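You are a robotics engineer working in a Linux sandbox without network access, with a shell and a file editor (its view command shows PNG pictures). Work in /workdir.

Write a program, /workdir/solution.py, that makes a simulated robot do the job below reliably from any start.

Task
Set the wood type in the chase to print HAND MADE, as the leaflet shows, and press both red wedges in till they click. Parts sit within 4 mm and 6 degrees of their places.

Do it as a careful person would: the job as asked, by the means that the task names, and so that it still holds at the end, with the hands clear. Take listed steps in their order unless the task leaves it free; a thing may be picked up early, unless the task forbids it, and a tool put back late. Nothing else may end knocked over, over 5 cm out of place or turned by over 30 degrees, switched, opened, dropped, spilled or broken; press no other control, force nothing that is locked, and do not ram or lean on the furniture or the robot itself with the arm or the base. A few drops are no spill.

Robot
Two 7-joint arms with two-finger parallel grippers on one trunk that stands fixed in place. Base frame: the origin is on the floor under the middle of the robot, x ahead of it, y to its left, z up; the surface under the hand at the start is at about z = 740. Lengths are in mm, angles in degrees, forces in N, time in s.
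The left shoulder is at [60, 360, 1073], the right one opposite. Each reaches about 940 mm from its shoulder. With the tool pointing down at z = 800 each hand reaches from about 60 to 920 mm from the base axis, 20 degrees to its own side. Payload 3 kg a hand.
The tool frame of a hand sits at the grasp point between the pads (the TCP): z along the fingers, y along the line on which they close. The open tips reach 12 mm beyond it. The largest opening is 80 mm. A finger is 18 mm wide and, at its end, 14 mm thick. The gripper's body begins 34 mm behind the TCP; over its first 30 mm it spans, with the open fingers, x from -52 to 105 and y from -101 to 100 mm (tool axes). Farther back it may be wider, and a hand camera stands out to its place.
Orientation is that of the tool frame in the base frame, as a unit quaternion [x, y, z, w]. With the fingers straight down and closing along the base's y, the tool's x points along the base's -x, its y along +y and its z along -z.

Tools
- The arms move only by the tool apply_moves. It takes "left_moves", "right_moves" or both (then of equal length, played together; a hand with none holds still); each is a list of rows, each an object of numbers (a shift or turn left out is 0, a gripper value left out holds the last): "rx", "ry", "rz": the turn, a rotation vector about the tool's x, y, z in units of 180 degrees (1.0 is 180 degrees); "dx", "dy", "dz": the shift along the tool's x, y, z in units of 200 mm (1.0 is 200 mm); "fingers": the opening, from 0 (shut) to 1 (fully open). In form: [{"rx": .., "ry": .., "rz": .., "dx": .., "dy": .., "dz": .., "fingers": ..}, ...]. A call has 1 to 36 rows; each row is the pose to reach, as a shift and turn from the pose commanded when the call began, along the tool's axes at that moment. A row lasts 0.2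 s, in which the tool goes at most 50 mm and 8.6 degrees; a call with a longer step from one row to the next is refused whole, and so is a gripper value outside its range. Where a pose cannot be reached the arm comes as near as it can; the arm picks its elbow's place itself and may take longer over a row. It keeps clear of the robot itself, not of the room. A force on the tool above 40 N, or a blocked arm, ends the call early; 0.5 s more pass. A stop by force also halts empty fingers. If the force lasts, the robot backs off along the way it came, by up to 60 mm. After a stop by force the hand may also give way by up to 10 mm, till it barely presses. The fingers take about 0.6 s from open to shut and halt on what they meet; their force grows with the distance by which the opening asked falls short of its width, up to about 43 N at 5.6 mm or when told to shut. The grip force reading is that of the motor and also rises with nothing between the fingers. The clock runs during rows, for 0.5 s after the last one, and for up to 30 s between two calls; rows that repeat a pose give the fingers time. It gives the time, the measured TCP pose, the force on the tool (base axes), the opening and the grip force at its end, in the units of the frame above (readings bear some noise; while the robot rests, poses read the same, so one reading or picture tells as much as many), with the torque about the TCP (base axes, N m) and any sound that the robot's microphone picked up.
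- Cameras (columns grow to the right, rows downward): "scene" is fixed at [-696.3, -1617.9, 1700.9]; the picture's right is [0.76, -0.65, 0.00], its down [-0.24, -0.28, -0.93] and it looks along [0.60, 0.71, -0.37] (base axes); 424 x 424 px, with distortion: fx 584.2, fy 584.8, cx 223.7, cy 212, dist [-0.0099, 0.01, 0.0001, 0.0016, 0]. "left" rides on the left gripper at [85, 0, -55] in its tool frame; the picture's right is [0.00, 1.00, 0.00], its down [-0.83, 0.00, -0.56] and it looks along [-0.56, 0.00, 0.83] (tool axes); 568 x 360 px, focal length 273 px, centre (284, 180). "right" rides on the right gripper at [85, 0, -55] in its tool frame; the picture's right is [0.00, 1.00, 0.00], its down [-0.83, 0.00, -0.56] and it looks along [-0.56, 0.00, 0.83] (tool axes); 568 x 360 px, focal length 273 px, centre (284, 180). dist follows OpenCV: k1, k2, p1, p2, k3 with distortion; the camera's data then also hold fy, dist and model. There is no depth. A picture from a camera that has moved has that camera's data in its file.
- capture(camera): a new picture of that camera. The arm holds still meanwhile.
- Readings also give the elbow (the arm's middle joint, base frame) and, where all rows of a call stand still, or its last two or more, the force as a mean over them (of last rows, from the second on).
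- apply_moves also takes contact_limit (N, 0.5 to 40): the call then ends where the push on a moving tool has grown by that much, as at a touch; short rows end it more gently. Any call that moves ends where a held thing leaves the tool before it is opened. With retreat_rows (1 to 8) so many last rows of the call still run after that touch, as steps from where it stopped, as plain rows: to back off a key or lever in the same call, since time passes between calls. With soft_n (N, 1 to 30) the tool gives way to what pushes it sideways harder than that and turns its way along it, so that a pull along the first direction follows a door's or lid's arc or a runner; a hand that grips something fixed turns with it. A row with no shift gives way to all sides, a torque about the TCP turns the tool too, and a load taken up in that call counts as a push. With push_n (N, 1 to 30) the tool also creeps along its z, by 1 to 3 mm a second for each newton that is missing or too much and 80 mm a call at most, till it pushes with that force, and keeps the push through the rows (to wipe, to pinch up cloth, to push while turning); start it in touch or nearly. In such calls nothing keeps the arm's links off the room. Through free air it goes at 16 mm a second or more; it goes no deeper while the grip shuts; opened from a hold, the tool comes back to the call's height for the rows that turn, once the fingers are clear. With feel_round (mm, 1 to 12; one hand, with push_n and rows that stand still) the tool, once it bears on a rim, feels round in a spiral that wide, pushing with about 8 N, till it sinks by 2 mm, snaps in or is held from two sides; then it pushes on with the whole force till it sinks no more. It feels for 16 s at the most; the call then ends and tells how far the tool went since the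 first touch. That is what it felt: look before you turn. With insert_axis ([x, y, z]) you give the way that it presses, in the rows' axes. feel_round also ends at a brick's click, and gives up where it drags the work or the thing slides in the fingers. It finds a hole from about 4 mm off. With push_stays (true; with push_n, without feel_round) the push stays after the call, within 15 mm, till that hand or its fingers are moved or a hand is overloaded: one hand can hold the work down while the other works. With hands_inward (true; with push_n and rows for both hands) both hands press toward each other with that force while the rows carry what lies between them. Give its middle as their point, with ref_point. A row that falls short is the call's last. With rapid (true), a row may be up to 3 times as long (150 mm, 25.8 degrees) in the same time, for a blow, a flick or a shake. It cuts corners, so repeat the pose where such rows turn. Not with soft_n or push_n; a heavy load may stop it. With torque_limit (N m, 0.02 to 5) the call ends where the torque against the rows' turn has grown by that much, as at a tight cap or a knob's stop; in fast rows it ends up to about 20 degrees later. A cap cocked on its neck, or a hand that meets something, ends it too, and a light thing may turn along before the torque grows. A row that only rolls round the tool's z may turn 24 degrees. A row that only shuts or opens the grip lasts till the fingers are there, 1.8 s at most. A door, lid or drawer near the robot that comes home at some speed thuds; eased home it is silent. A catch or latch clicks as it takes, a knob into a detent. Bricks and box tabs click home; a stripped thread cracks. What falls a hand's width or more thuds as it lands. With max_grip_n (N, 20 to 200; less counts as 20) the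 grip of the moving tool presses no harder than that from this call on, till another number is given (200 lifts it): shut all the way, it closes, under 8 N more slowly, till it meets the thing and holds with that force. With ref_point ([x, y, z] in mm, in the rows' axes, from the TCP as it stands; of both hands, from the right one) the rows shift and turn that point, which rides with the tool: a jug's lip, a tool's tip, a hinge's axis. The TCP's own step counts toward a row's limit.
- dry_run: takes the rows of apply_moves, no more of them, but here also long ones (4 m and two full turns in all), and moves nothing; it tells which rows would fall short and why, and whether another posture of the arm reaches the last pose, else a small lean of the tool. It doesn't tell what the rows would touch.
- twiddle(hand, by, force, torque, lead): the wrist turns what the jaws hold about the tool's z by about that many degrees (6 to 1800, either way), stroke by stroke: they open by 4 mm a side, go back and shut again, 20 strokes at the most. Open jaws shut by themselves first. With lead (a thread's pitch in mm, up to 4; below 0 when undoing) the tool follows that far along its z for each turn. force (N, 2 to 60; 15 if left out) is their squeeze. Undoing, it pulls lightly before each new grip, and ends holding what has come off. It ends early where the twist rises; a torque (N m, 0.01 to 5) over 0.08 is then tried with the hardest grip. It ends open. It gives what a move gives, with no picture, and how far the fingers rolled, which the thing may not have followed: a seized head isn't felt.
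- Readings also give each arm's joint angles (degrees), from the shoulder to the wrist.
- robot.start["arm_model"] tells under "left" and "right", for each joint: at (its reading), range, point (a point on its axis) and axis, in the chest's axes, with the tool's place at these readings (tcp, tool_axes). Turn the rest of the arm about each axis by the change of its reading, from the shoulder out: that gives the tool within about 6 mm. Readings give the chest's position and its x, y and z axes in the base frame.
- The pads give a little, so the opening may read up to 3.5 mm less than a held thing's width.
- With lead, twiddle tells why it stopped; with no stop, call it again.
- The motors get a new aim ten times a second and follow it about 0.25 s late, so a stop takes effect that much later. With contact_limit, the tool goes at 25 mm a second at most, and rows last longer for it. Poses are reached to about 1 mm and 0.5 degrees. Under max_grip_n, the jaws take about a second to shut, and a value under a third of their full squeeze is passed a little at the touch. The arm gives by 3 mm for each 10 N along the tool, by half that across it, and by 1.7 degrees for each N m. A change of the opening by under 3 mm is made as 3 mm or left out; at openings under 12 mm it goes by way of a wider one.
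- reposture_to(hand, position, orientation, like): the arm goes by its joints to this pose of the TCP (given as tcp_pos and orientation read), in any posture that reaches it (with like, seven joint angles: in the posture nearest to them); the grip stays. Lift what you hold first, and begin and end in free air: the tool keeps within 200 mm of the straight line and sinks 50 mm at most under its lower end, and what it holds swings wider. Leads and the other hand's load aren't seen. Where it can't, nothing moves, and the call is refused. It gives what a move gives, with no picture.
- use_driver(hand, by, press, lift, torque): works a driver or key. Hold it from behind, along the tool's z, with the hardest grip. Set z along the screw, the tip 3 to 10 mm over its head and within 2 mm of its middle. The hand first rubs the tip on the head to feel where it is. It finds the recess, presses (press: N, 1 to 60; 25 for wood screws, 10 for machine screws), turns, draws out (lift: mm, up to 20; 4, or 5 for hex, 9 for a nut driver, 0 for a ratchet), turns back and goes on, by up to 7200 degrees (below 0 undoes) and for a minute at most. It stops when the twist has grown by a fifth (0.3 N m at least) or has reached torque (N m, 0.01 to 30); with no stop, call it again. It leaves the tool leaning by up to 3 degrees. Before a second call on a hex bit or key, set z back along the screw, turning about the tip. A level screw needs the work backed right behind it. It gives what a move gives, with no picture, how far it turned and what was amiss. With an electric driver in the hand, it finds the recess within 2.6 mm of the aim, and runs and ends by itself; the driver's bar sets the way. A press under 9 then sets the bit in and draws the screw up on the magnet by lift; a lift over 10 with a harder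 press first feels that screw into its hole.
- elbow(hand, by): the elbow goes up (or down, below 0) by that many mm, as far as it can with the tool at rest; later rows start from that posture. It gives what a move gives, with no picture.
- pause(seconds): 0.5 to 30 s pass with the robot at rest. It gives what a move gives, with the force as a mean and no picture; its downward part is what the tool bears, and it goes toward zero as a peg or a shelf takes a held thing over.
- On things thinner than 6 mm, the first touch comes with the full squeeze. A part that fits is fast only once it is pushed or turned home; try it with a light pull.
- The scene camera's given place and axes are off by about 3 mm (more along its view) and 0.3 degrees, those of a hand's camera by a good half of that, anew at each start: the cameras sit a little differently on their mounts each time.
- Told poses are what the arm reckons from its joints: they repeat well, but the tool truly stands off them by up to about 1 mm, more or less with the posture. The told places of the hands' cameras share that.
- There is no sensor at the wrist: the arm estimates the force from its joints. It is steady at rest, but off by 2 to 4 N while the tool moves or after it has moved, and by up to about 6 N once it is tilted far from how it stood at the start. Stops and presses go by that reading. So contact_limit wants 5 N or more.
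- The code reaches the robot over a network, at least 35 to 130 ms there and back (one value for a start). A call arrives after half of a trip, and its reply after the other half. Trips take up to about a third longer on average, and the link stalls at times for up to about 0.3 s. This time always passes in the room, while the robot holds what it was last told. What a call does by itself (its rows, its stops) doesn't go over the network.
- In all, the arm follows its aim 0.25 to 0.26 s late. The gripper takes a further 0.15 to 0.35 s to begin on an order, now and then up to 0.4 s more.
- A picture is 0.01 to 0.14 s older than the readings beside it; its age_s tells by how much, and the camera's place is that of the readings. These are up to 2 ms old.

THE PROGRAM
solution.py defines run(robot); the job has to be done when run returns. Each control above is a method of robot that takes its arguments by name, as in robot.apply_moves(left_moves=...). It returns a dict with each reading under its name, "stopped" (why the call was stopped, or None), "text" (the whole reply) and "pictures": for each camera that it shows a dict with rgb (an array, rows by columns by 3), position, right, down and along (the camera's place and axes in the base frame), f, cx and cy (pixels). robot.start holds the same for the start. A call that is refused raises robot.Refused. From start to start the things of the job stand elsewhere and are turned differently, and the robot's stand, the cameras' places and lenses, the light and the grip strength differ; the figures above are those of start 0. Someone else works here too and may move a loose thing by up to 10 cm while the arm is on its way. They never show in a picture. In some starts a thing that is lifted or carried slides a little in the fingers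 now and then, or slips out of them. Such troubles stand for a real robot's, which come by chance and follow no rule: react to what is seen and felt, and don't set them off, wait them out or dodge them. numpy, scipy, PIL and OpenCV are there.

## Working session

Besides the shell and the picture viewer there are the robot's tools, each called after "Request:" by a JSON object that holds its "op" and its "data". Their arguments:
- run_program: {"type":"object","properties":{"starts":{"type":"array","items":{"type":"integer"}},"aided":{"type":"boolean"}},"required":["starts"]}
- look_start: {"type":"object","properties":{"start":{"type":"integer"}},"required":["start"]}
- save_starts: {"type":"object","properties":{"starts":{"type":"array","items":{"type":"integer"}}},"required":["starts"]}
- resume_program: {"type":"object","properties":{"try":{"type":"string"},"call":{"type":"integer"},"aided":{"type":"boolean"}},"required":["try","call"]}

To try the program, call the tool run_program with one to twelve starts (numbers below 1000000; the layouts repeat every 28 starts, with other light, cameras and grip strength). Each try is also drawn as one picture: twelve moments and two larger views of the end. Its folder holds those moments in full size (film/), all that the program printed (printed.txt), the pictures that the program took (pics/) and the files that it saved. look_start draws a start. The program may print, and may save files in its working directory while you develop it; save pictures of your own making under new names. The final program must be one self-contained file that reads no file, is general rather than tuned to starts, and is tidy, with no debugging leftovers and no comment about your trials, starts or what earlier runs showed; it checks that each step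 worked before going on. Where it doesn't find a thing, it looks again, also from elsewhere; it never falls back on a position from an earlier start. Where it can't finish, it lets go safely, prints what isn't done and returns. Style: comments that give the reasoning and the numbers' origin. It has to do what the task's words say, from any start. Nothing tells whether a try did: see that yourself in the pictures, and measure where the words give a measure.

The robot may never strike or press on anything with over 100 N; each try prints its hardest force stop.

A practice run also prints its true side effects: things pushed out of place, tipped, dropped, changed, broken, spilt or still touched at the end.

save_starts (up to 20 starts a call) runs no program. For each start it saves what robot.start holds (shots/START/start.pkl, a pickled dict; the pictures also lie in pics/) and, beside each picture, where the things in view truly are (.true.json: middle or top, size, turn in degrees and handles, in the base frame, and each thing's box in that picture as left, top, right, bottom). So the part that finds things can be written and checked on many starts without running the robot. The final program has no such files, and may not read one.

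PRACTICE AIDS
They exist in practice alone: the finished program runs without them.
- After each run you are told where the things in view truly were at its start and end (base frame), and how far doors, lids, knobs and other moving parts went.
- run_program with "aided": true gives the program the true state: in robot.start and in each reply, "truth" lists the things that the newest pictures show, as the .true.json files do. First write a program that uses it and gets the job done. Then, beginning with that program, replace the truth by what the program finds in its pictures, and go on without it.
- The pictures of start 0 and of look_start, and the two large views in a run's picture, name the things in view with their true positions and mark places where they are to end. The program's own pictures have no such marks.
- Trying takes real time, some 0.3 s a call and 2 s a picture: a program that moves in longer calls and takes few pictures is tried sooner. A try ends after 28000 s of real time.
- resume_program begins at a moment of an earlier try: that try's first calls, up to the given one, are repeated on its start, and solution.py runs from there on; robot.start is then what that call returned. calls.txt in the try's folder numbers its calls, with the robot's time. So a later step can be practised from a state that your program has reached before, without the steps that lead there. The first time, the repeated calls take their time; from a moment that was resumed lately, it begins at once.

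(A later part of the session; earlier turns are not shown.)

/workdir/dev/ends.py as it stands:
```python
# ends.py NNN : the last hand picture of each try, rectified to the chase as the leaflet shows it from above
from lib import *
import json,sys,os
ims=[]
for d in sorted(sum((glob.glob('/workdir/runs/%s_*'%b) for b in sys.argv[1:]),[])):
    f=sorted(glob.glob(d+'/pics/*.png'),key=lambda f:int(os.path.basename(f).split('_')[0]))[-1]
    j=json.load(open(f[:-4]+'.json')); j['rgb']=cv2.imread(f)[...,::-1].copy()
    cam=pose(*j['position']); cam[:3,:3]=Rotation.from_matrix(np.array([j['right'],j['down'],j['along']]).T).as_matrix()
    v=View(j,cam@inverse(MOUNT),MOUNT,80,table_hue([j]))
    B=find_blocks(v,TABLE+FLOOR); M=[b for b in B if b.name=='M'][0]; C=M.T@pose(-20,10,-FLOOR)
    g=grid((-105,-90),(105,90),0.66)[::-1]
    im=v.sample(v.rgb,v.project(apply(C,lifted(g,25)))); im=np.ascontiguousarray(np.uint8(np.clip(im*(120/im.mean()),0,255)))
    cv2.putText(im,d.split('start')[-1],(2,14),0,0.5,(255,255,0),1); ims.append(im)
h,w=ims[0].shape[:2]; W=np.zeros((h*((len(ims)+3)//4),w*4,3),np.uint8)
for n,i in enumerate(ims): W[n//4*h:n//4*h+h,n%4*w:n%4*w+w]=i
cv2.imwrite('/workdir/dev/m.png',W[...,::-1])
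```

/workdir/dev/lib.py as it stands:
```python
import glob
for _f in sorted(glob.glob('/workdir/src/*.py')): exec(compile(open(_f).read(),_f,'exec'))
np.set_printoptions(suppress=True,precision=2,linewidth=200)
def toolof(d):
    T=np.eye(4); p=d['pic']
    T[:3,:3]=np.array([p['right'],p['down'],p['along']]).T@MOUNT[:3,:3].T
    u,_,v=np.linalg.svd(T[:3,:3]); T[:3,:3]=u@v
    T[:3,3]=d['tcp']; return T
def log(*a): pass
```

View /workdir/dev/m.png

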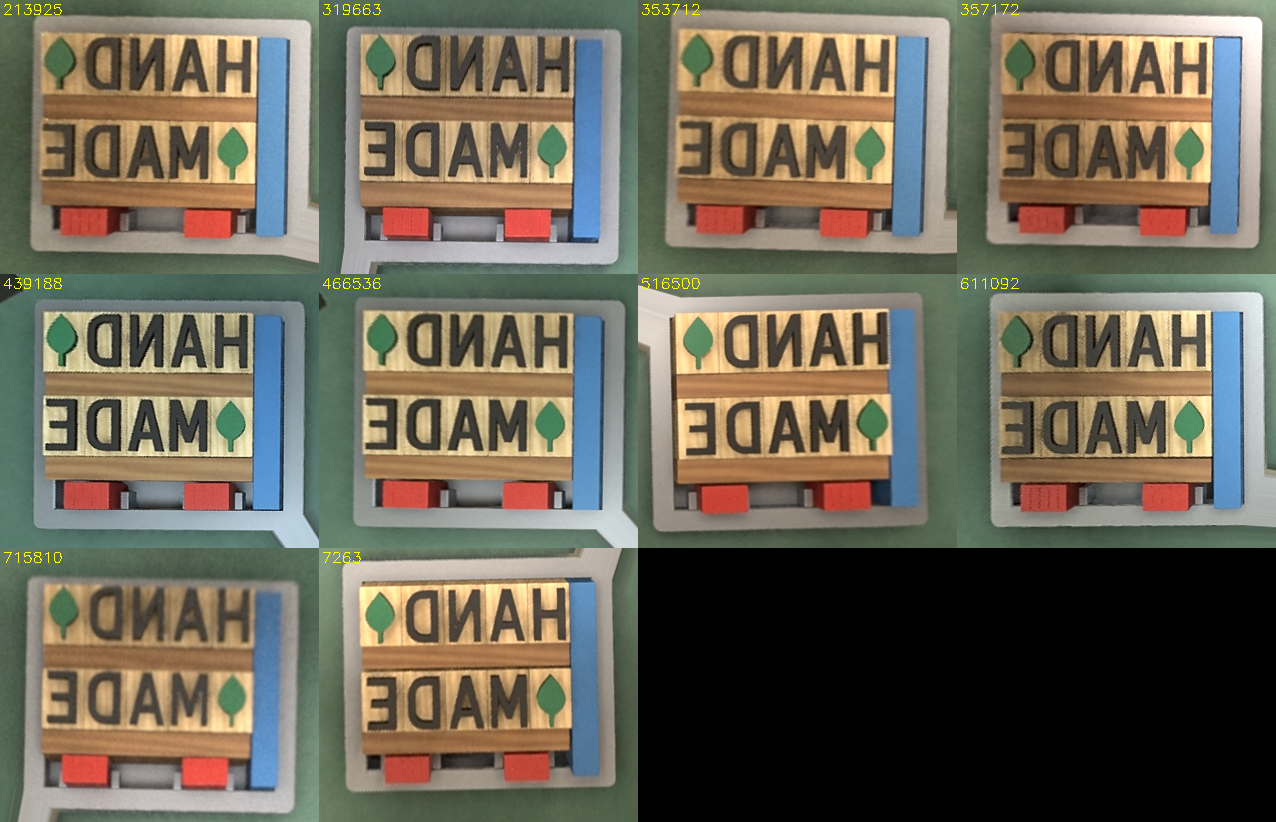

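Request:
{"op": "run_program", "data": {"starts": [876687,269733,592725,600825,54837,921434,480560,444083,864637]}}

```text
start 876687: the program ran to its end; ended at 538 s after 332 calls; force stops 0; side effects: none; picture: runs/035_start876687/film.png
truly, at the start (base frame, mm): iron chase middle [720.0, 12.0, 747.0], turned 46.0 degrees; letter a block middle [521.0, -8.0, 752.0], turned -113.0 degrees; letter n block middle [470.0, -79.0, 752.0], turned 66.0 degrees; letter d block middle [588.0, -152.0, 752.0], turned -94.0 degrees; leaf block middle [595.0, 189.0, 752.0], turned -91.0 degrees; leaf block middle [861.0, -326.0, 752.0], turned -45.0 degrees; letter m block middle [606.0, -413.0, 752.0], turned 173.0 degrees; letter a block middle [777.0, 221.0, 752.0], turned -10.0 degrees; letter d block middle [684.0, -173.0, 752.0], turned -18.0 degrees; letter e block middle [459.0, 110.0, 752.0], turned 9.0 degrees; spacing bar middle [609.0, 301.0, 749.0], turned -61.0 degrees; spacing bar middle [839.0, 345.0, 749.0], turned -54.0 degrees; side stick middle [803.0, -238.0, 749.0], turned 176.0 degrees; locking wedge middle [535.0, -60.0, 750.0], turned -179.0 degrees; locking wedge middle [744.0, -286.0, 750.0], turned -49.0 degrees; letter t block middle [675.0, 165.0, 752.0], turned -88.0 degrees
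truly, at the end (base frame, mm): iron chase middle [720.0, 13.0, 747.0], turned 47.0 degrees; letter h block middle [718.0, 79.0, 757.0], turned -133.0 degrees; letter a block middle [699.0, 58.0, 757.0], turned 47.0 degrees; letter n block middle [680.0, 38.0, 757.0], turned -133.0 degrees; letter d block middle [702.0, -21.0, 757.0], turned 47.0 degrees; leaf block middle [642.0, -3.0, 757.0], turned 47.0 degrees; leaf block middle [759.0, 40.0, 757.0], turned 47.0 degrees; letter m block middle [740.0, 20.0, 757.0], turned 47.0 degrees; letter a block middle [721.0, 0.0, 757.0], turned 47.0 degrees; letter d block middle [661.0, 17.0, 757.0], turned 47.0 degrees; letter e block middle [683.0, -41.0, 757.0], turned 47.0 degrees; spacing bar middle [701.0, 19.0, 754.0], turned 47.0 degrees; spacing bar middle [741.0, -20.0, 754.0], turned 47.0 degrees; side stick middle [768.0, 64.0, 754.0], turned 137.0 degrees; locking wedge middle [728.0, -62.0, 756.0], turned -133.0 degrees; locking wedge middle [782.0, -3.0, 756.0], turned 47.0 degrees
Both wedges have clicked. All is in place.

start 269733: the program ran to its end; ended at 500 s after 313 calls; force stops 0; side effects: none; picture: runs/035_start269733/film.png
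truly, at the start (base frame, mm): iron chase middle [437.0, 26.0, 747.0], turned 62.0 degrees; letter h block middle [595.0, 258.0, 752.0], turned -35.0 degrees; letter a block middle [463.0, -141.0, 752.0], turned -113.0 degrees; letter n block middle [674.0, 34.0, 752.0], turned -65.0 degrees; letter d block middle [711.0, -342.0, 752.0], turned 90.0 degrees; leaf block middle [541.0, 360.0, 752.0], turned -111.0 degrees; leaf block middle [713.0, 113.0, 752.0], turned -58.0 degrees; letter m block middle [666.0, -79.0, 752.0], turned 50.0 degrees; letter a block middle [669.0, 331.0, 752.0], turned 93.0 degrees; letter d block middle [742.0, -150.0, 752.0], turned 152.0 degrees; letter e block middle [479.0, 314.0, 752.0], turned 162.0 degrees; spacing bar middle [684.0, 228.0, 749.0], turned -94.0 degrees; spacing bar middle [794.0, 307.0, 749.0], turned 153.0 degrees; side stick middle [663.0, -232.0, 749.0], turned 120.0 degrees; locking wedge middle [583.0, -57.0, 750.0], turned -113.0 degrees; locking wedge middle [553.0, -215.0, 750.0], turned -123.0 degrees
truly, at the end (base frame, mm): iron chase middle [437.0, 27.0, 747.0], turned 62.0 degrees; letter h block middle [419.0, 91.0, 757.0], turned 62.0 degrees; letter a block middle [406.0, 66.0, 757.0], turned 62.0 degrees; letter n block middle [393.0, 41.0, 757.0], turned -118.0 degrees; letter d block middle [429.0, -10.0, 757.0], turned 61.0 degrees; leaf block middle [366.0, -8.0, 757.0], turned 62.0 degrees; leaf block middle [470.0, 64.0, 757.0], turned 61.0 degrees; letter m block middle [456.0, 39.0, 757.0], turned 61.0 degrees; letter a block middle [443.0, 14.0, 757.0], turned 61.0 degrees; letter d block middle [380.0, 17.0, 757.0], turned 62.0 degrees; letter e block middle [416.0, -35.0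, 757.0], turned 61.0 degrees; spacing bar middle [417.0, 28.0, 754.0], turned -118.0 degrees; spacing bar middle [467.0, 0.0, 754.0], turned 61.0 degrees; side stick middle [470.0, 90.0, 754.0], turned 152.0 degrees; locking wedge middle [464.0, -43.0, 756.0], turned -118.0 degrees; locking wedge middle [502.0, 27.0, 756.0], turned -118.0 degrees
Trouble with the H: stopped in row 2 (left hand): the held thing left the tool; the commanded pose is now the measured one
Both wedges have clicked. All is in place.

start 592725: the program ran to its end; ended at 539 s after 348 calls; force stops 0; side effects: none; picture: runs/035_start592725/film.png
truly, at the start (base frame, mm): iron chase middle [594.0, 37.0, 747.0], turned -89.0 degrees; letter h block middle [418.0, 296.0, 752.0], turned 128.0 degrees; letter a block middle [662.0, -105.0, 752.0], turned 164.0 degrees; letter n block middle [618.0, 314.0, 752.0], turned -71.0 degrees; letter d block middle [468.0, -378.0, 752.0], turned -62.0 degrees; leaf block middle [776.0, 367.0, 752.0], turned -51.0 degrees; leaf block middle [770.0, -22.0, 752.0], turned -50.0 degrees; letter m block middle [853.0, -306.0, 752.0], turned 69.0 degrees; letter a block middle [430.0, 371.0, 752.0], turned 56.0 degrees; letter d block middle [576.0, -358.0, 752.0], turned 150.0 degrees; letter e block middle [466.0, -15.0, 752.0], turned 32.0 degrees; spacing bar middle [679.0, 274.0, 749.0], turned -95.0 degrees; spacing bar middle [778.0, 148.0, 749.0], turned 80.0 degrees; side stick middle [751.0, -270.0, 749.0], turned -92.0 degrees; locking wedge middle [733.0, 37.0, 750.0], turned -61.0 degrees; locking wedge middle [586.0, -112.0, 750.0], turned 154.0 degrees
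truly, at the end (base frame, mm): iron chase middle [594.0, 37.0, 747.0], turned -89.0 degrees; letter h block middle [641.0, -9.0, 757.0], turned 91.0 degrees; letter a block middle [640.0, 19.0, 757.0], turned -89.0 degrees; letter n block middle [640.0, 47.0, 757.0], turned -89.0 degrees; letter d block middle [583.0, 74.0, 757.0], turned -89.0 degrees; leaf block middle [639.0, 103.0, 757.0], turned -89.0 degrees; leaf block middle [585.0, -10.0, 757.0], turned -89.0 degrees; letter m block middle [584.0, 18.0, 757.0], turned -89.0 degrees; letter a block middle [584.0, 46.0, 757.0], turned -89.0 degrees; letter d block middle [639.0, 75.0, 757.0], turned -89.0 degrees; letter e block middle [583.0, 102.0, 757.0], turned -89.0 degrees; spacing bar middle [612.0, 46.0, 754.0], turned -89.0 degrees; spacing bar middle [555.0, 45.0, 754.0], turned -89.0 degrees; side stick middle [596.0, -34.0, 754.0], turned 1.0 degrees; locking wedge middle [536.0, 85.0, 756.0], turned -89.0 degrees; locking wedge middle [538.0, 5.0, 756.0], turned 90.0 degrees
Both wedges have clicked. All is in place.

start 600825: the program ran to its end; ended at 560 s after 356 calls; force stops 0; side effects: none; picture: runs/035_start600825/film.png
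truly, at the start (base frame, mm): iron chase middle [577.0, -14.0, 747.0], turned -91.0 degrees; letter h block middle [667.0, -169.0, 752.0], turned 0.0 degrees; letter a block middle [862.0, -309.0, 752.0], turned -90.0 degrees; letter n block middle [765.0, 13.0, 752.0], turned -89.0 degrees; letter d block middle [544.0, -403.0, 752.0], turned -124.0 degrees; leaf block middle [501.0, 295.0, 752.0], turned -62.0 degrees; leaf block middle [442.0, -163.0, 752.0], turned -111.0 degrees; letter m block middle [544.0, -212.0, 752.0], turned -157.0 degrees; letter d block middle [419.0, -22.0, 752.0], turned 60.0 degrees; letter e block middle [577.0, 230.0, 752.0], turned 89.0 degrees; spacing bar middle [710.0, 170.0, 749.0], turned 85.0 degrees; spacing bar middle [677.0, 399.0, 749.0], turned -123.0 degrees; side stick middle [742.0, -181.0, 749.0], turned 79.0 degrees; locking wedge middle [735.0, -282.0, 750.0], turned -170.0 degrees; locking wedge middle [681.0, -376.0, 750.0], turned 83.0 degrees; letter t block middle [625.0, 165.0, 752.0], turned -88.0 degrees
truly, at the end (base frame, mm): iron chase middle [577.0, -14.0, 747.0], turned -91.0 degrees; letter h block middle [622.0, -62.0, 757.0], turned 89.0 degrees; letter a block middle [567.0, -5.0, 757.0], turned -91.0 degrees; letter n block middle [623.0, -6.0, 757.0], turned -91.0 degrees; letter d block middle [624.0, 22.0, 757.0], turned -91.0 degrees; leaf block middle [566.0, -61.0, 757.0], turned -91.0 degrees; leaf block middle [624.0, 50.0, 757.0], turned -91.0 degrees; letter m block middle [566.0, -33.0, 757.0], turned -91.0 degrees; letter a block middle [622.0, -34.0, 757.0], turned -91.0 degrees; letter d block middle [568.0, 23.0, 757.0], turned -91.0 degrees; letter e block middle [568.0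, 51.0, 757.0], turned -91.0 degrees; spacing bar middle [595.0, -5.0, 754.0], turned 89.0 degrees; spacing bar middle [538.0, -4.0, 754.0], turned -91.0 degrees; side stick middle [576.0, -85.0, 754.0], turned -1.0 degrees; locking wedge middle [521.0, 36.0, 756.0], turned -91.0 degrees; locking wedge middle [520.0, -44.0, 756.0], turned 88.0 degrees
Both wedges have clicked. All is in place.

start 54837: the program ran to its end; ended at 522 s after 331 calls; force stops 0; side effects: none; picture: runs/035_start54837/film.png
truly, at the start (base frame, mm): iron chase middle [636.0, -22.0, 747.0], turned -95.0 degrees; letter h block middle [833.0, 130.0, 752.0], turned 8.0 degrees; letter a block middle [522.0, -264.0, 752.0], turned -136.0 degrees; letter n block middle [500.0, 126.0, 752.0], turned -56.0 degrees; letter d block middle [657.0, -325.0, 752.0], turned -160.0 degrees; leaf block middle [609.0, 183.0, 752.0], turned -38.0 degrees; leaf block middle [503.0, -69.0, 752.0], turned -26.0 degrees; letter m block middle [595.0, -264.0, 752.0], turned 54.0 degrees; letter a block middle [806.0, 1.0, 752.0], turned 16.0 degrees; letter d block middle [433.0, -278.0, 752.0], turned 54.0 degrees; letter e block middle [719.0, 216.0, 752.0], turned 156.0 degrees; spacing bar middle [494.0, 325.0, 749.0], turned -23.0 degrees; spacing bar middle [869.0, 210.0, 749.0], turned 172.0 degrees; side stick middle [799.0, -340.0, 749.0], turned -73.0 degrees; locking wedge middle [743.0, -206.0, 750.0], turned -58.0 degrees; locking wedge middle [802.0, -154.0, 750.0], turned 29.0 degrees
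truly, at the end (base frame, mm): iron chase middle [636.0, -22.0, 747.0], turned -95.0 degrees; letter h block middle [679.0, -73.0, 757.0], turned -95.0 degrees; letter a block middle [627.0, -13.0, 757.0], turned -94.0 degrees; letter n block middle [683.0, -17.0, 757.0], turned -95.0 degrees; letter d block middle [685.0, 11.0, 757.0], turned -95.0 degrees; leaf block middle [623.0, -69.0, 757.0], turned -95.0 degrees; leaf block middle [687.0, 39.0, 757.0], turned -94.0 degrees; letter m block middle [625.0, -41.0, 757.0], turned -94.0 degrees; letter a block middle [681.0, -45.0, 757.0], turned -95.0 degrees; letter d block middle [629.0, 15.0, 757.0], turned -94.0 degrees; letter e block middle [631.0, 43.0, 757.0], turned -94.0 degrees; spacing bar middle [599.0, -11.0, 754.0], turned -94.0 degrees; spacing bar middle [655.0, -15.0, 754.0], turned 85.0 degrees; side stick middle [631.0, -93.0, 754.0], turned -5.0 degrees; locking wedge middle [584.0, 31.0, 756.0], turned -94.0 degrees; locking wedge middle [578.0, -49.0, 756.0], turned 84.0 degrees
Both wedges have clicked. All is in place.

start 921434: the program ran to its end; ended at 522 s after 325 calls; force stops 0; side effects: none; picture: runs/035_start921434/film.png
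truly, at the start (base frame, mm): iron chase middle [555.0, 23.0, 747.0], turned -29.0 degrees; letter h block middle [616.0, 365.0, 752.0], turned -82.0 degrees; letter a block middle [610.0, -197.0, 752.0], turned 175.0 degrees; letter n block middle [623.0, 192.0, 752.0], turned 73.0 degrees; letter d block middle [780.0, -364.0, 752.0], turned -125.0 degrees; leaf block middle [739.0, 98.0, 752.0], turned 148.0 degrees; leaf block middle [754.0, 8.0, 752.0], turned 127.0 degrees; letter m block middle [699.0, -148.0, 752.0], turned -153.0 degrees; letter a block middle [777.0, 230.0, 752.0], turned -25.0 degrees; letter d block middle [669.0, -244.0, 752.0], turned -143.0 degrees; letter e block middle [819.0, 95.0, 752.0], turned 161.0 degrees; spacing bar middle [751.0, 351.0, 749.0], turned -69.0 degrees; spacing bar middle [860.0, 277.0, 749.0], turned -57.0 degrees; side stick middle [867.0, -362.0, 749.0], turned -68.0 degrees; locking wedge middle [805.0, -107.0, 750.0], turned 69.0 degrees; locking wedge middle [839.0, -24.0, 750.0], turned 10.0 degrees
truly, at the end (base frame, mm): iron chase middle [555.0, 23.0, 747.0], turned -29.0 degrees; letter h block middle [618.0, 41.0, 757.0], turned -29.0 degrees; letter a block middle [594.0, 54.0, 757.0], turned -29.0 degrees; letter n block middle [569.0, 68.0, 757.0], turned -29.0 degrees; letter d block middle [518.0, 33.0, 757.0], turned -29.0 degrees; leaf block middle [521.0, 96.0, 757.0], turned -29.0 degrees; leaf block middle [591.0, -8.0, 757.0], turned -29.0 degrees; letter m block middle [566.0, 5.0, 757.0], turned -29.0 degrees; letter a block middle [542.0, 19.0, 757.0], turned -29.0 degrees; letter d block middle [545.0, 82.0, 757.0], turned -29.0 degrees; letter e block middle [493.0, 47.0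, 757.0], turned -29.0 degrees; spacing bar middle [556.0, 44.0, 754.0], turned -29.0 degrees; spacing bar middle [528.0, -5.0, 754.0], turned -29.0 degrees; side stick middle [617.0, -11.0, 754.0], turned 61.0 degrees; locking wedge middle [485.0, -2.0, 756.0], turned 150.0 degrees; locking wedge middle [554.0, -41.0, 756.0], turned -30.0 degrees
Both wedges have clicked. All is in place.

start 480560: the program ran to its end; ended at 475 s after 294 calls; force stops 0; side effects: none; picture: runs/035_start480560/film.png
truly, at the start (base frame, mm): iron chase middle [491.0, -148.0, 747.0], turned 5.0 degrees; letter h block middle [511.0, 60.0, 752.0], turned -156.0 degrees; letter a block middle [610.0, -333.0, 752.0], turned -59.0 degrees; letter n block middle [697.0, -45.0, 752.0], turned 22.0 degrees; letter d block middle [760.0, -370.0, 752.0], turned 150.0 degrees; leaf block middle [716.0, 283.0, 752.0], turned -130.0 degrees; leaf block middle [774.0, -21.0, 752.0], turned -119.0 degrees; letter m block middle [676.0, -425.0, 752.0], turned 30.0 degrees; letter a block middle [811.0, 156.0, 752.0], turned 126.0 degrees; letter d block middle [705.0, -132.0, 752.0], turned -57.0 degrees; letter e block middle [657.0, 213.0, 752.0], turned 134.0 degrees; spacing bar middle [735.0, 110.0, 749.0], turned -100.0 degrees; spacing bar middle [617.0, 144.0, 749.0], turned -171.0 degrees; side stick middle [532.0, -386.0, 749.0], turned 87.0 degrees; locking wedge middle [675.0, -343.0, 750.0], turned 40.0 degrees; locking wedge middle [792.0, -94.0, 750.0], turned -113.0 degrees
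truly, at the end (base frame, mm): iron chase middle [491.0, -148.0, 747.0], turned 5.0 degrees; letter h block middle [535.0, -99.0, 757.0], turned -175.0 degrees; letter a block middle [507.0, -101.0, 757.0], turned 5.0 degrees; letter n block middle [479.0, -103.0, 757.0], turned 5.0 degrees; letter d block middle [456.0, -161.0, 757.0], turned 5.0 degrees; leaf block middle [540.0, -154.0, 757.0], turned 5.0 degrees; leaf block middle [424.0, -108.0, 757.0], turned 5.0 degrees; letter m block middle [512.0, -157.0, 757.0], turned 5.0 degrees; letter a block middle [484.0, -159.0, 757.0], turned 5.0 degrees; letter d block middle [451.0, -105.0, 757.0], turned 5.0 degrees; letter e block middle [428.0, -164.0, 757.0], turned 5.0 degrees; spacing bar middle [486.0, -187.0, 754.0], turned -175.0 degrees; spacing bar middle [482.0, -131.0, 754.0], turned -175.0 degrees; side stick middle [562.0, -142.0, 754.0], turned 95.0 degrees; locking wedge middle [447.0, -209.0, 756.0], turned 5.0 degrees; locking wedge middle [527.0, -202.0, 756.0], turned 4.0 degrees
Both wedges have clicked. All is in place.

start 444083: the program ran to its end; ended at 594 s after 371 calls; force stops 0; side effects: none; picture: runs/035_start444083/film.png
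truly, at the start (base frame, mm): iron chase middle [487.0, -80.0, 747.0], turned 77.0 degrees; letter h block middle [830.0, 200.0, 752.0], turned 91.0 degrees; letter a block middle [642.0, -348.0, 752.0], turned -129.0 degrees; letter n block middle [706.0, 279.0, 752.0], turned -127.0 degrees; letter d block middle [563.0, -533.0, 752.0], turned 100.0 degrees; leaf block middle [368.0, 204.0, 752.0], turned -54.0 degrees; leaf block middle [631.0, -459.0, 752.0], turned -21.0 degrees; letter m block middle [687.0, -270.0, 752.0], turned 84.0 degrees; letter a block middle [504.0, 147.0, 752.0], turned -11.0 degrees; letter d block middle [760.0, -126.0, 752.0], turned -132.0 degrees; letter e block middle [437.0, 88.0, 752.0], turned -77.0 degrees; spacing bar middle [718.0, 204.0, 749.0], turned 159.0 degrees; spacing bar middle [654.0, -73.0, 749.0], turned -83.0 degrees; side stick middle [754.0, -383.0, 749.0], turned -102.0 degrees; locking wedge middle [720.0, -22.0, 750.0], turned 101.0 degrees; locking wedge middle [630.0, -241.0, 750.0], turned 59.0 degrees
truly, at the end (base frame, mm): iron chase middle [488.0, -79.0, 747.0], turned 78.0 degrees; letter h block middle [453.0, -23.0, 757.0], turned 78.0 degrees; letter a block middle [496.0, -90.0, 757.0], turned 77.0 degrees; letter n block middle [441.0, -77.0, 757.0], turned -102.0 degrees; letter d block middle [435.0, -105.0, 757.0], turned 78.0 degrees; leaf block middle [508.0, -35.0, 757.0], turned 77.0 degrees; leaf block middle [429.0, -132.0, 757.0], turned 78.0 degrees; letter m block middle [502.0, -62.0, 757.0], turned 77.0 degrees; letter a block middle [447.0, -50.0, 757.0], turned 78.0 degrees; letter d block middle [490.0, -117.0, 757.0], turned 77.0 degrees; letter e block middle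 [484.0, -144.0, 757.0], turned 77.0 degrees; spacing bar middle [523.0, -97.0, 754.0], turned 77.0 degrees; spacing bar middle [468.0, -83.0, 754.0], turned -102.0 degrees; side stick middle [503.0, -9.0, 754.0], turned -12.0 degrees; locking wedge middle [550.0, -61.0, 756.0], turned 78.0 degrees; locking wedge middle [533.0, -139.0, 756.0], turned 78.0 degrees
Trouble with the stick: the fingers closed to 0.0 mm
Both wedges have clicked. All is in place.

start 864637: the program ran to its end; ended at 584 s after 363 calls; force stops 0; side effects: none; picture: runs/035_start864637/film.png
truly, at the start (base frame, mm): iron chase middle [469.0, 26.0, 747.0], turned -81.0 degrees; letter h block middle [539.0, 287.0, 752.0], turned -102.0 degrees; letter a block middle [741.0, -234.0, 752.0], turned 97.0 degrees; letter n block middle [881.0, 112.0, 752.0], turned 89.0 degrees; letter d block middle [641.0, -117.0, 752.0], turned 95.0 degrees; leaf block middle [640.0, 193.0, 752.0], turned -108.0 degrees; leaf block middle [762.0, 31.0, 752.0], turned -171.0 degrees; letter m block middle [613.0, -177.0, 752.0], turned -5.0 degrees; letter a block middle [750.0, -70.0, 752.0], turned -88.0 degrees; letter d block middle [532.0, -220.0, 752.0], turned 171.0 degrees; letter e block middle [652.0, 135.0, 752.0], turned 97.0 degrees; spacing bar middle [702.0, 135.0, 749.0], turned 94.0 degrees; spacing bar middle [762.0, 143.0, 749.0], turned -85.0 degrees; side stick middle [655.0, -469.0, 749.0], turned 127.0 degrees; locking wedge middle [568.0, -145.0, 750.0], turned -103.0 degrees; locking wedge middle [477.0, -211.0, 750.0], turned -81.0 degrees
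truly, at the end (base frame, mm): iron chase middle [469.0, 26.0, 747.0], turned -81.0 degrees; letter h block middle [522.0, -13.0, 757.0], turned -81.0 degrees; letter a block middle [458.0, 34.0, 757.0], turned -81.0 degrees; letter n block middle [513.0, 42.0, 757.0], turned 99.0 degrees; letter d block middle [453.0, 61.0, 757.0], turned -81.0 degrees; leaf block middle [504.0, 98.0, 757.0], turned -81.0 degrees; leaf block middle [467.0, -22.0, 757.0], turned -81.0 degrees; letter m block middle [462.0, 6.0, 757.0], turned -81.0 degrees; letter a block middle [518.0, 15.0, 757.0], turned -81.0 degrees; letter d block middle [509.0, 70.0, 757.0], turned -81.0 degrees; letter e block middle [449.0, 89.0, 757.0], turned -81.0 degrees; spacing bar middle [485.0, 38.0, 754.0], turned 99.0 degrees; spacing bar middle [430.0, 29.0, 754.0], turned -81.0 degrees; side stick middle [481.0, -44.0, 754.0], turned -171.0 degrees; locking wedge middle [405.0, 66.0, 756.0], turned -80.0 degrees; locking wedge middle [418.0, -13.0, 756.0], turned -80.0 degrees
Trouble with the leaf: it has slid too far in the fingers
Both wedges have clicked. All is in place.
```

Request:
{"op": "run_program", "data": {"starts": [162787,338371,915082,933733,218058,416779,378950,364870,539202]}}

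```text
start 162787: the program ran to its end; ended at 521 s after 335 calls; force stops 0; side effects: none; picture: runs/036_start162787/film.png
truly, at the start (base frame, mm): iron chase middle [687.0, -27.0, 747.0], turned 89.0 degrees; letter h block middle [660.0, 172.0, 752.0], turned -60.0 degrees; letter a block middle [709.0, -204.0, 752.0], turned 115.0 degrees; letter n block middle [540.0, -6.0, 752.0], turned 47.0 degrees; letter d block middle [495.0, -183.0, 752.0], turned 9.0 degrees; leaf block middle [658.0, 229.0, 752.0], turned 89.0 degrees; leaf block middle [567.0, 162.0, 752.0], turned -154.0 degrees; letter m block middle [848.0, 68.0, 752.0], turned 37.0 degrees; letter a block middle [452.0, 276.0, 752.0], turned -38.0 degrees; letter d block middle [830.0, -268.0, 752.0], turned -149.0 degrees; letter e block middle [789.0, 125.0, 752.0], turned -169.0 degrees; spacing bar middle [887.0, 416.0, 749.0], turned -18.0 degrees; spacing bar middle [700.0, 354.0, 749.0], turned -112.0 degrees; side stick middle [837.0, -84.0, 749.0], turned 54.0 degrees; locking wedge middle [745.0, -293.0, 750.0], turned 161.0 degrees; locking wedge middle [553.0, -113.0, 750.0], turned 4.0 degrees
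truly, at the end (base frame, mm): iron chase middle [686.0, -27.0, 747.0], turned 89.0 degrees; letter h block middle [641.0, 20.0, 757.0], turned -91.0 degrees; letter a block middle [640.0, -8.0, 757.0], turned 89.0 degrees; letter n block middle [640.0, -36.0, 757.0], turned 89.0 degrees; letter d block middle [640.0, -64.0, 757.0], turned 89.0 degrees; leaf block middle [697.0, 20.0, 757.0], turned 89.0 degrees; leaf block middle [639.0, -92.0, 757.0], turned 89.0 degrees; letter m block middle [696.0, -8.0, 757.0], turned 89.0 degrees; letter a block middle [696.0, -36.0, 757.0], turned 89.0 degrees; letter d block middle [696.0, -64.0, 757.0], turned 89.0 degrees; letter e block middle [695.0, -92.0, 757.0], turned 89.0 degrees; spacing bar middle [724.0, -37.0, 754.0], turned -91.0 degrees; spacing bar middle [668.0, -36.0, 754.0], turned -91.0 degrees; side stick middle [686.0, 44.0, 754.0], turned -1.0 degrees; locking wedge middle [743.0, 3.0, 756.0], turned -90.0 degrees; locking wedge middle [742.0, -77.0, 756.0], turned 90.0 degrees
Trouble with the D: it has been moved
Trouble with the D: it has been moved
Both wedges have clicked. All is in place.

start 338371: the program ran to its end; ended at 468 s after 299 calls; force stops 0; side effects: none; picture: runs/036_start338371/film.png
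truly, at the start (base frame, mm): iron chase middle [651.0, 125.0, 747.0], turned -81.0 degrees; letter h block middle [857.0, 414.0, 752.0], turned -122.0 degrees; letter a block middle [584.0, -281.0, 752.0], turned -83.0 degrees; letter n block middle [670.0, 342.0, 752.0], turned 66.0 degrees; letter d block middle [651.0, -126.0, 752.0], turned 19.0 degrees; leaf block middle [502.0, 283.0, 752.0], turned -57.0 degrees; leaf block middle [491.0, 64.0, 752.0], turned -31.0 degrees; letter m block middle [535.0, -137.0, 752.0], turned 107.0 degrees; letter a block middle [729.0, 448.0, 752.0], turned -61.0 degrees; letter d block middle [782.0, -268.0, 752.0], turned -170.0 degrees; letter e block middle [819.0, 116.0, 752.0], turned 172.0 degrees; spacing bar middle [576.0, 430.0, 749.0], turned -29.0 degrees; spacing bar middle [786.0, 290.0, 749.0], turned -99.0 degrees; side stick middle [820.0, -149.0, 749.0], turned -72.0 degrees; locking wedge middle [738.0, -59.0, 750.0], turned -89.0 degrees; locking wedge middle [694.0, -41.0, 750.0], turned -21.0 degrees
truly, at the end (base frame, mm): iron chase middle [651.0, 125.0, 747.0], turned -81.0 degrees; letter h block middle [703.0, 85.0, 757.0], turned 99.0 degrees; letter a block middle [639.0, 132.0, 757.0], turned -81.0 degrees; letter n block middle [695.0, 140.0, 757.0], turned 99.0 degrees; letter d block middle [691.0, 168.0, 757.0], turned -81.0 degrees; leaf block middle [648.0, 77.0, 757.0], turned -81.0 degrees; leaf block middle [686.0, 196.0, 757.0], turned -81.0 degrees; letter m block middle [644.0, 104.0, 757.0], turned -81.0 degrees; letter a block middle [699.0, 113.0, 757.0], turned -81.0 degrees; letter d block middle [635.0, 160.0, 757.0], turned -81.0 degrees; letter e block middle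 [631.0, 187.0, 757.0], turned -81.0 degrees; spacing bar middle [611.0, 128.0, 754.0], turned -81.0 degrees; spacing bar middle [667.0, 136.0, 754.0], turned -81.0 degrees; side stick middle [662.0, 55.0, 754.0], turned 9.0 degrees; locking wedge middle [599.0, 85.0, 756.0], turned -82.0 degrees; locking wedge middle [587.0, 164.0, 756.0], turned -81.0 degrees
Both wedges have clicked. All is in place.

start 915082: the program ran to its end; ended at 542 s after 344 calls; force stops 0; side effects: none; picture: runs/036_start915082/film.png
truly, at the start (base frame, mm): iron chase middle [609.0, 19.0, 747.0], turned -117.0 degrees; letter h block middle [798.0, 227.0, 752.0], turned -130.0 degrees; letter a block middle [641.0, -198.0, 752.0], turned 99.0 degrees; letter n block middle [592.0, 242.0, 752.0], turned 76.0 degrees; letter d block middle [840.0, -79.0, 752.0], turned -154.0 degrees; leaf block middle [511.0, 280.0, 752.0], turned 163.0 degrees; leaf block middle [771.0, -202.0, 752.0], turned 68.0 degrees; letter m block middle [769.0, -95.0, 752.0], turned 138.0 degrees; letter a block middle [911.0, 353.0, 752.0], turned -97.0 degrees; letter d block middle [799.0, 78.0, 752.0], turned 161.0 degrees; letter e block middle [855.0, 92.0, 752.0], turned -172.0 degrees; spacing bar middle [700.0, 316.0, 749.0], turned -28.0 degrees; spacing bar middle [809.0, 341.0, 749.0], turned -76.0 degrees; side stick middle [903.0, -227.0, 749.0], turned 4.0 degrees; locking wedge middle [841.0, -177.0, 750.0], turned -145.0 degrees; locking wedge middle [766.0, -313.0, 750.0], turned 46.0 degrees
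truly, at the end (base frame, mm): iron chase middle [608.0, 18.0, 747.0], turned -117.0 degrees; letter h block middle [628.0, -45.0, 757.0], turned -117.0 degrees; letter a block middle [640.0, -20.0, 757.0], turned -117.0 degrees; letter n block middle [653.0, 4.0, 757.0], turned 63.0 degrees; letter d block middle [616.0, 55.0, 757.0], turned -117.0 degrees; leaf block middle [678.0, 54.0, 757.0], turned -117.0 degrees; leaf block middle [578.0, -20.0, 757.0], turned -117.0 degrees; letter m block middle [590.0, 5.0, 757.0], turned -117.0 degrees; letter a block middle [603.0, 30.0, 757.0], turned -117.0 degrees; letter d block middle [666.0, 29.0, 757.0], turned -117.0 degrees; letter e block middle [628.0, 80.0, 757.0], turned -117.0 degrees; spacing bar middle [628.0, 17.0, 754.0], turned -117.0 degrees; spacing bar middle [577.0, 43.0, 754.0], turned -117.0 degrees; side stick middle [575.0, -45.0, 754.0], turned -27.0 degrees; locking wedge middle [580.0, 87.0, 756.0], turned -117.0 degrees; locking wedge middle [544.0, 16.0, 756.0], turned 63.0 degrees
Both wedges have clicked. All is in place.

start 933733: the program ran to its end; ended at 561 s after 349 calls; force stops 0; side effects: none; picture: runs/036_start933733/film.png
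truly, at the start (base frame, mm): iron chase middle [546.0, 29.0, 747.0], turned 154.0 degrees; letter h block middle [713.0, -32.0, 752.0], turned -54.0 degrees; letter a block middle [749.0, 34.0, 752.0], turned -159.0 degrees; letter n block middle [837.0, 184.0, 752.0], turned -95.0 degrees; letter d block middle [543.0, -146.0, 752.0], turned 151.0 degrees; leaf block middle [598.0, 376.0, 752.0], turned 149.0 degrees; leaf block middle [771.0, -207.0, 752.0], turned -28.0 degrees; letter m block middle [841.0, -32.0, 752.0], turned -55.0 degrees; letter a block middle [544.0, 291.0, 752.0], turned 156.0 degrees; letter d block middle [560.0, -232.0, 752.0], turned -88.0 degrees; letter e block middle [714.0, 276.0, 752.0], turned -133.0 degrees; spacing bar middle [855.0, 460.0, 749.0], turned 67.0 degrees; spacing bar middle [860.0, 318.0, 749.0], turned 16.0 degrees; side stick middle [926.0, -290.0, 749.0], turned 163.0 degrees; locking wedge middle [801.0, -92.0, 750.0], turned 4.0 degrees; locking wedge middle [646.0, -196.0, 750.0], turned -117.0 degrees
truly, at the end (base frame, mm): iron chase middle [545.0, 29.0, 747.0], turned 154.0 degrees; letter h block middle [483.0, 8.0, 757.0], turned -26.0 degrees; letter a block middle [508.0, -4.0, 757.0], turned 154.0 degrees; letter n block middle [533.0, -16.0, 757.0], turned 154.0 degrees; letter d block middle [558.0, -28.0, 757.0], turned 154.0 degrees; leaf block middle [507.0, 58.0, 757.0], turned 154.0 degrees; leaf block middle [584.0, -41.0, 757.0], turned 154.0 degrees; letter m block middle [532.0, 46.0, 757.0], turned 154.0 degrees; letter a block middle [557.0, 34.0, 757.0], turned 154.0 degrees; letter d block middle [583.0, 22.0, 757.0], turned 154.0 degrees; letter e block middle [608.0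, 10.0, 757.0], turned 154.0 degrees; spacing bar middle [570.0, 59.0, 754.0], turned 154.0 degrees; spacing bar middle [545.0, 9.0, 754.0], turned 154.0 degrees; side stick middle [481.0, 59.0, 754.0], turned -116.0 degrees; locking wedge middle [542.0, 93.0, 756.0], turned -25.0 degrees; locking wedge middle [614.0, 59.0, 756.0], turned -25.0 degrees
Both wedges have clicked. All is in place.

start 218058: the program ran to its end; ended at 614 s after 392 calls; force stops 0; side effects: none; picture: runs/036_start218058/film.png
truly, at the start (base frame, mm): iron chase middle [685.0, 100.0, 747.0], turned -90.0 degrees; letter h block middle [582.0, 259.0, 752.0], turned -80.0 degrees; letter a block middle [516.0, 155.0, 752.0], turned 123.0 degrees; letter n block middle [537.0, -24.0, 752.0], turned 72.0 degrees; letter d block middle [796.0, -219.0, 752.0], turned -93.0 degrees; leaf block middle [664.0, 308.0, 752.0], turned -93.0 degrees; leaf block middle [608.0, -55.0, 752.0], turned -68.0 degrees; letter m block middle [867.0, 63.0, 752.0], turned 3.0 degrees; letter a block middle [861.0, 440.0, 752.0], turned -82.0 degrees; letter d block middle [475.0, -92.0, 752.0], turned 102.0 degrees; letter e block middle [456.0, 381.0, 752.0], turned -42.0 degrees; spacing bar middle [799.0, 379.0, 749.0], turned -84.0 degrees; spacing bar middle [737.0, 398.0, 749.0], turned -75.0 degrees; side stick middle [841.0, -61.0, 749.0], turned 29.0 degrees; locking wedge middle [902.0, -200.0, 750.0], turned 170.0 degrees; locking wedge middle [708.0, -22.0, 750.0], turned -157.0 degrees
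truly, at the end (base frame, mm): iron chase middle [685.0, 100.0, 747.0], turned -90.0 degrees; letter h block middle [731.0, 54.0, 757.0], turned -90.0 degrees; letter a block middle [731.0, 82.0, 757.0], turned -90.0 degrees; letter n block middle [731.0, 110.0, 757.0], turned 90.0 degrees; letter d block middle [675.0, 138.0, 757.0], turned -90.0 degrees; leaf block middle [675.0, 54.0, 757.0], turned -90.0 degrees; leaf block middle [731.0, 166.0, 757.0], turned -90.0 degrees; letter m block middle [675.0, 82.0, 757.0], turned -90.0 degrees; letter a block middle [675.0, 110.0, 757.0], turned -90.0 degrees; letter d block middle [731.0, 138.0, 757.0], turned -90.0 degrees; letter e block middle [675.0, 166.0, 757.0], turned -90.0 degrees; spacing bar middle [703.0, 110.0, 754.0], turned -90.0 degrees; spacing bar middle [646.0, 110.0, 754.0], turned -90.0 degrees; side stick middle [686.0, 29.0, 754.0], turned 0.0 degrees; locking wedge middle [628.0, 69.0, 756.0], turned 90.0 degrees; locking wedge middle [628.0, 149.0, 756.0], turned -90.0 degrees
Trouble with the M: stopped in row 2 (left hand): the held thing left the tool; the commanded pose is now the measured one
Both wedges have clicked. All is in place.

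start 416779: the program ran to its end; ended at 465 s after 301 calls; force stops 0; side effects: none; picture: runs/036_start416779/film.png
truly, at the start (base frame, mm): iron chase middle [512.0, 33.0, 747.0], turned 0.0 degrees; letter h block middle [728.0, 278.0, 752.0], turned -156.0 degrees; letter a block middle [477.0, -241.0, 752.0], turned 143.0 degrees; letter n block middle [475.0, 232.0, 752.0], turned -65.0 degrees; letter d block middle [472.0, -116.0, 752.0], turned 162.0 degrees; leaf block middle [681.0, 434.0, 752.0], turned 40.0 degrees; leaf block middle [714.0, -92.0, 752.0], turned -174.0 degrees; letter m block middle [679.0, 119.0, 752.0], turned 125.0 degrees; letter a block middle [613.0, 281.0, 752.0], turned -162.0 degrees; letter d block middle [687.0, -347.0, 752.0], turned 112.0 degrees; letter e block middle [550.0, 340.0, 752.0], turned 40.0 degrees; spacing bar middle [859.0, 351.0, 749.0], turned -36.0 degrees; spacing bar middle [458.0, 464.0, 749.0], turned -24.0 degrees; side stick middle [772.0, -238.0, 749.0], turned 175.0 degrees; locking wedge middle [709.0, 30.0, 750.0], turned 67.0 degrees; locking wedge middle [643.0, -222.0, 750.0], turned -155.0 degrees
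truly, at the end (base frame, mm): iron chase middle [512.0, 34.0, 747.0], turned 0.0 degrees; letter h block middle [559.0, 79.0, 757.0], turned 180.0 degrees; letter a block middle [503.0, 23.0, 757.0], turned 0.0 degrees; letter n block middle [503.0, 80.0, 757.0], turned 0.0 degrees; letter d block middle [475.0, 80.0, 757.0], turned 0.0 degrees; leaf block middle [559.0, 23.0, 757.0], turned 0.0 degrees; leaf block middle [447.0, 80.0, 757.0], turned 0.0 degrees; letter m block middle [531.0, 23.0, 757.0], turned 0.0 degrees; letter a block middle [531.0, 79.0, 757.0], turned 0.0 degrees; letter d block middle [475.0, 24.0, 757.0], turned 0.0 degrees; letter e block middle [447.0, 24.0, 757.0], turned 0.0 degrees; spacing bar middle [503.0, -5.0, 754.0], turned -1.0 degrees; spacing bar middle [503.0, 51.0, 754.0], turned -1.0 degrees; side stick middle [583.0, 33.0, 754.0], turned -90.0 degrees; locking wedge middle [463.0, -23.0, 756.0], turned 0.0 degrees; locking wedge middle [543.0, -23.0, 756.0], turned 180.0 degrees
Both wedges have clicked. All is in place.

start 378950: the program ran to its end; ended at 497 s after 318 calls; force stops 0; side effects: none; picture: runs/036_start378950/film.png
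truly, at the start (base frame, mm): iron chase middle [693.0, 14.0, 747.0], turned 156.0 degrees; letter h block middle [670.0, 422.0, 752.0], turned -19.0 degrees; letter a block middle [415.0, -265.0, 752.0], turned 9.0 degrees; letter n block middle [828.0, 165.0, 752.0], turned 168.0 degrees; letter d block middle [597.0, -180.0, 752.0], turned -177.0 degrees; leaf block middle [797.0, 336.0, 752.0], turned 171.0 degrees; leaf block middle [665.0, -235.0, 752.0], turned 97.0 degrees; letter m block middle [520.0, 100.0, 752.0], turned -153.0 degrees; letter a block middle [634.0, 254.0, 752.0], turned -128.0 degrees; letter d block middle [746.0, -400.0, 752.0], turned 109.0 degrees; letter e block middle [459.0, 158.0, 752.0], turned -144.0 degrees; spacing bar middle [716.0, 308.0, 749.0], turned 101.0 degrees; spacing bar middle [418.0, 288.0, 749.0], turned -124.0 degrees; side stick middle [846.0, 38.0, 749.0], turned 88.0 degrees; locking wedge middle [811.0, -320.0, 750.0], turned 73.0 degrees; locking wedge middle [457.0, -170.0, 750.0], turned -69.0 degrees
truly, at the end (base frame, mm): iron chase middle [692.0, 13.0, 747.0], turned 156.0 degrees; letter h block middle [631.0, -10.0, 757.0], turned 156.0 degrees; letter a block middle [705.0, 18.0, 757.0], turned 156.0 degrees; letter n block middle [682.0, -33.0, 757.0], turned -24.0 degrees; letter d block middle [708.0, -44.0, 757.0], turned 156.0 degrees; leaf block middle [654.0, 41.0, 757.0], turned 156.0 degrees; leaf block middle [733.0, -56.0, 757.0], turned 156.0 degrees; letter m block middle [679.0, 30.0, 757.0], turned 156.0 degrees; letter a block middle [656.0, -22.0, 757.0], turned 156.0 degrees; letter d block middle [730.0, 7.0, 757.0], turned 156.0 degrees; letter e block middle [756.0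, -4.0, 757.0], turned 156.0 degrees; spacing bar middle [693.0, -7.0, 754.0], turned -24.0 degrees; spacing bar middle [717.0, 44.0, 754.0], turned 156.0 degrees; side stick middle [627.0, 41.0, 754.0], turned 66.0 degrees; locking wedge middle [687.0, 77.0, 756.0], turned 156.0 degrees; locking wedge middle [760.0, 45.0, 756.0], turned -24.0 degrees
Both wedges have clicked. All is in place.

start 364870: the program ran to its end; ended at 514 s after 318 calls; force stops 0; side effects: none; picture: runs/036_start364870/film.png
truly, at the start (base frame, mm): iron chase middle [585.0, -100.0, 747.0], turned -90.0 degrees; letter h block middle [649.0, 222.0, 752.0], turned 179.0 degrees; letter a block middle [698.0, -333.0, 752.0], turned -69.0 degrees; letter n block middle [550.0, -252.0, 752.0], turned -105.0 degrees; letter d block middle [380.0, -310.0, 752.0], turned -156.0 degrees; leaf block middle [503.0, 91.0, 752.0], turned 155.0 degrees; leaf block middle [364.0, -171.0, 752.0], turned -91.0 degrees; letter m block middle [417.0, -71.0, 752.0], turned -176.0 degrees; letter a block middle [484.0, 258.0, 752.0], turned 112.0 degrees; letter d block middle [466.0, -168.0, 752.0], turned 23.0 degrees; letter e block middle [751.0, -56.0, 752.0], turned -67.0 degrees; spacing bar middle [732.0, 189.0, 749.0], turned 92.0 degrees; spacing bar middle [851.0, 209.0, 749.0], turned -121.0 degrees; side stick middle [763.0, -397.0, 749.0], turned 165.0 degrees; locking wedge middle [771.0, 47.0, 750.0], turned 47.0 degrees; locking wedge middle [661.0, -275.0, 750.0], turned 164.0 degrees
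truly, at the end (base frame, mm): iron chase middle [585.0, -100.0, 747.0], turned -90.0 degrees; letter h block middle [631.0, -147.0, 757.0], turned 90.0 degrees; letter a block middle [631.0, -119.0, 757.0], turned -90.0 degrees; letter n block middle [631.0, -91.0, 757.0], turned -90.0 degrees; letter d block middle [575.0, -63.0, 757.0], turned -90.0 degrees; leaf block middle [631.0, -35.0, 757.0], turned -90.0 degrees; leaf block middle [575.0, -147.0, 757.0], turned -90.0 degrees; letter m block middle [575.0, -119.0, 757.0], turned -90.0 degrees; letter a block middle [575.0, -91.0, 757.0], turned -90.0 degrees; letter d block middle [631.0, -63.0, 757.0], turned -90.0 degrees; letter e block middle [575.0, -35.0, 757.0], turned -90.0 degrees; spacing bar middle [603.0, -91.0, 754.0], turned 90.0 degrees; spacing bar middle [547.0, -91.0, 754.0], turned 90.0 degrees; side stick middle [585.0, -171.0, 754.0], turned 180.0 degrees; locking wedge middle [528.0, -131.0, 756.0], turned 90.0 degrees; locking wedge middle [528.0, -51.0, 756.0], turned 89.0 degrees
Both wedges have clicked. All is in place.

start 539202: the program ran to its end; ended at 490 s after 318 calls; force stops 0; side effects: none; picture: runs/036_start539202/film.png
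truly, at the start (base frame, mm): iron chase middle [621.0, -55.0, 747.0], turned -89.0 degrees; letter h block middle [492.0, 93.0, 752.0], turned -72.0 degrees; letter a block middle [660.0, -420.0, 752.0], turned -117.0 degrees; letter n block middle [576.0, 169.0, 752.0], turned 96.0 degrees; letter d block middle [748.0, -424.0, 752.0], turned -116.0 degrees; leaf block middle [621.0, 299.0, 752.0], turned -119.0 degrees; leaf block middle [598.0, -254.0, 752.0], turned 146.0 degrees; letter m block middle [747.0, -330.0, 752.0], turned 177.0 degrees; letter a block middle [834.0, 341.0, 752.0], turned -96.0 degrees; letter d block middle [521.0, -330.0, 752.0], turned 158.0 degrees; letter e block middle [471.0, -10.0, 752.0], turned -150.0 degrees; spacing bar middle [903.0, 232.0, 749.0], turned 76.0 degrees; spacing bar middle [790.0, 154.0, 749.0], turned 115.0 degrees; side stick middle [791.0, -210.0, 749.0], turned 101.0 degrees; locking wedge middle [743.0, 40.0, 750.0], turned -66.0 degrees; locking wedge middle [675.0, -302.0, 750.0], turned -63.0 degrees
truly, at the end (base frame, mm): iron chase middle [622.0, -55.0, 747.0], turned -89.0 degrees; letter h block middle [669.0, -100.0, 757.0], turned -89.0 degrees; letter a block middle [668.0, -72.0, 757.0], turned -89.0 degrees; letter n block middle [667.0, -44.0, 757.0], turned 91.0 degrees; letter d block middle [611.0, -17.0, 757.0], turned -89.0 degrees; leaf block middle [613.0, -101.0, 757.0], turned -89.0 degrees; leaf block middle [666.0, 12.0, 757.0], turned -89.0 degrees; letter m block middle [612.0, -73.0, 757.0], turned -89.0 degrees; letter a block middle [611.0, -45.0, 757.0], turned -89.0 degrees; letter d block middle [667.0, -16.0, 757.0], turned -89.0 degrees; letter e block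 middle [610.0, 11.0, 757.0], turned -89.0 degrees; spacing bar middle [583.0, -46.0, 754.0], turned 91.0 degrees; spacing bar middle [639.0, -44.0, 754.0], turned 91.0 degrees; side stick middle [624.0, -125.0, 754.0], turned -178.0 degrees; locking wedge middle [564.0, -7.0, 756.0], turned -89.0 degrees; locking wedge middle [566.0, -87.0, 756.0], turned -90.0 degrees
Both wedges have clicked. All is in place.
```

```bash
cd /workdir/dev; python3 ends.py 035 036; cd ..; md5sum solution.py; grep -h -c . runs/03[456]_*/printed.txt | tr '\n' ' '; echo; grep Trouble runs/03[456]_*/printed.txt; grep -L "All is in place" runs/03[456]_*/printed.txt; echo ---; grep -il "thud" runs/03[456]_*/*.txt
```

```text
bacc94c1aa28330d182f67e7fd224ddf  solution.py
2 1 2 2 2 2 1 2 2 2 2 2 1 1 1 1 2 1 1 3 2 1 1 1 1 1 1 1 
runs/034_start213925/printed.txt:Trouble with the wedge: the fingers closed to 0.0 mm
runs/034_start353712/printed.txt:Trouble with the stick: it has been moved
runs/034_start357172/printed.txt:Trouble with the leaf: it has been moved
runs/034_start439188/printed.txt:Trouble with the H: it has been moved
runs/034_start466536/printed.txt:Trouble with the stick: stopped in row 4 (right hand): the force on the tool changed by as much as was asked; the commanded pose now lies on the row's line, as far along as the tool got
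runs/034_start611092/printed.txt:Trouble with the leaf: stopped in row 14 (left hand): the held thing left the tool; the commanded pose is now the measured one
runs/034_start715810/printed.txt:Trouble with the leaf: stopped in row 4 (left hand): the held thing left the tool; the commanded pose is now the measured one
runs/034_start7263/printed.txt:Trouble with the leaf: stopped in row 2 (left hand): the held thing left the tool; the commanded pose is now the measured one
runs/035_start269733/printed.txt:Trouble with the H: stopped in row 2 (left hand): the held thing left the tool; the commanded pose is now the measured one
runs/035_start444083/printed.txt:Trouble with the stick: the fingers closed to 0.0 mm
runs/035_start864637/printed.txt:Trouble with the leaf: it has slid too far in the fingers
runs/036_start162787/printed.txt:Trouble with the D: it has been moved
runs/036_start162787/printed.txt:Trouble with the D: it has been moved
runs/036_start218058/printed.txt:Trouble with the M: stopped in row 2 (left hand): the held thing left the tool; the commanded pose is now the measured one
---
```

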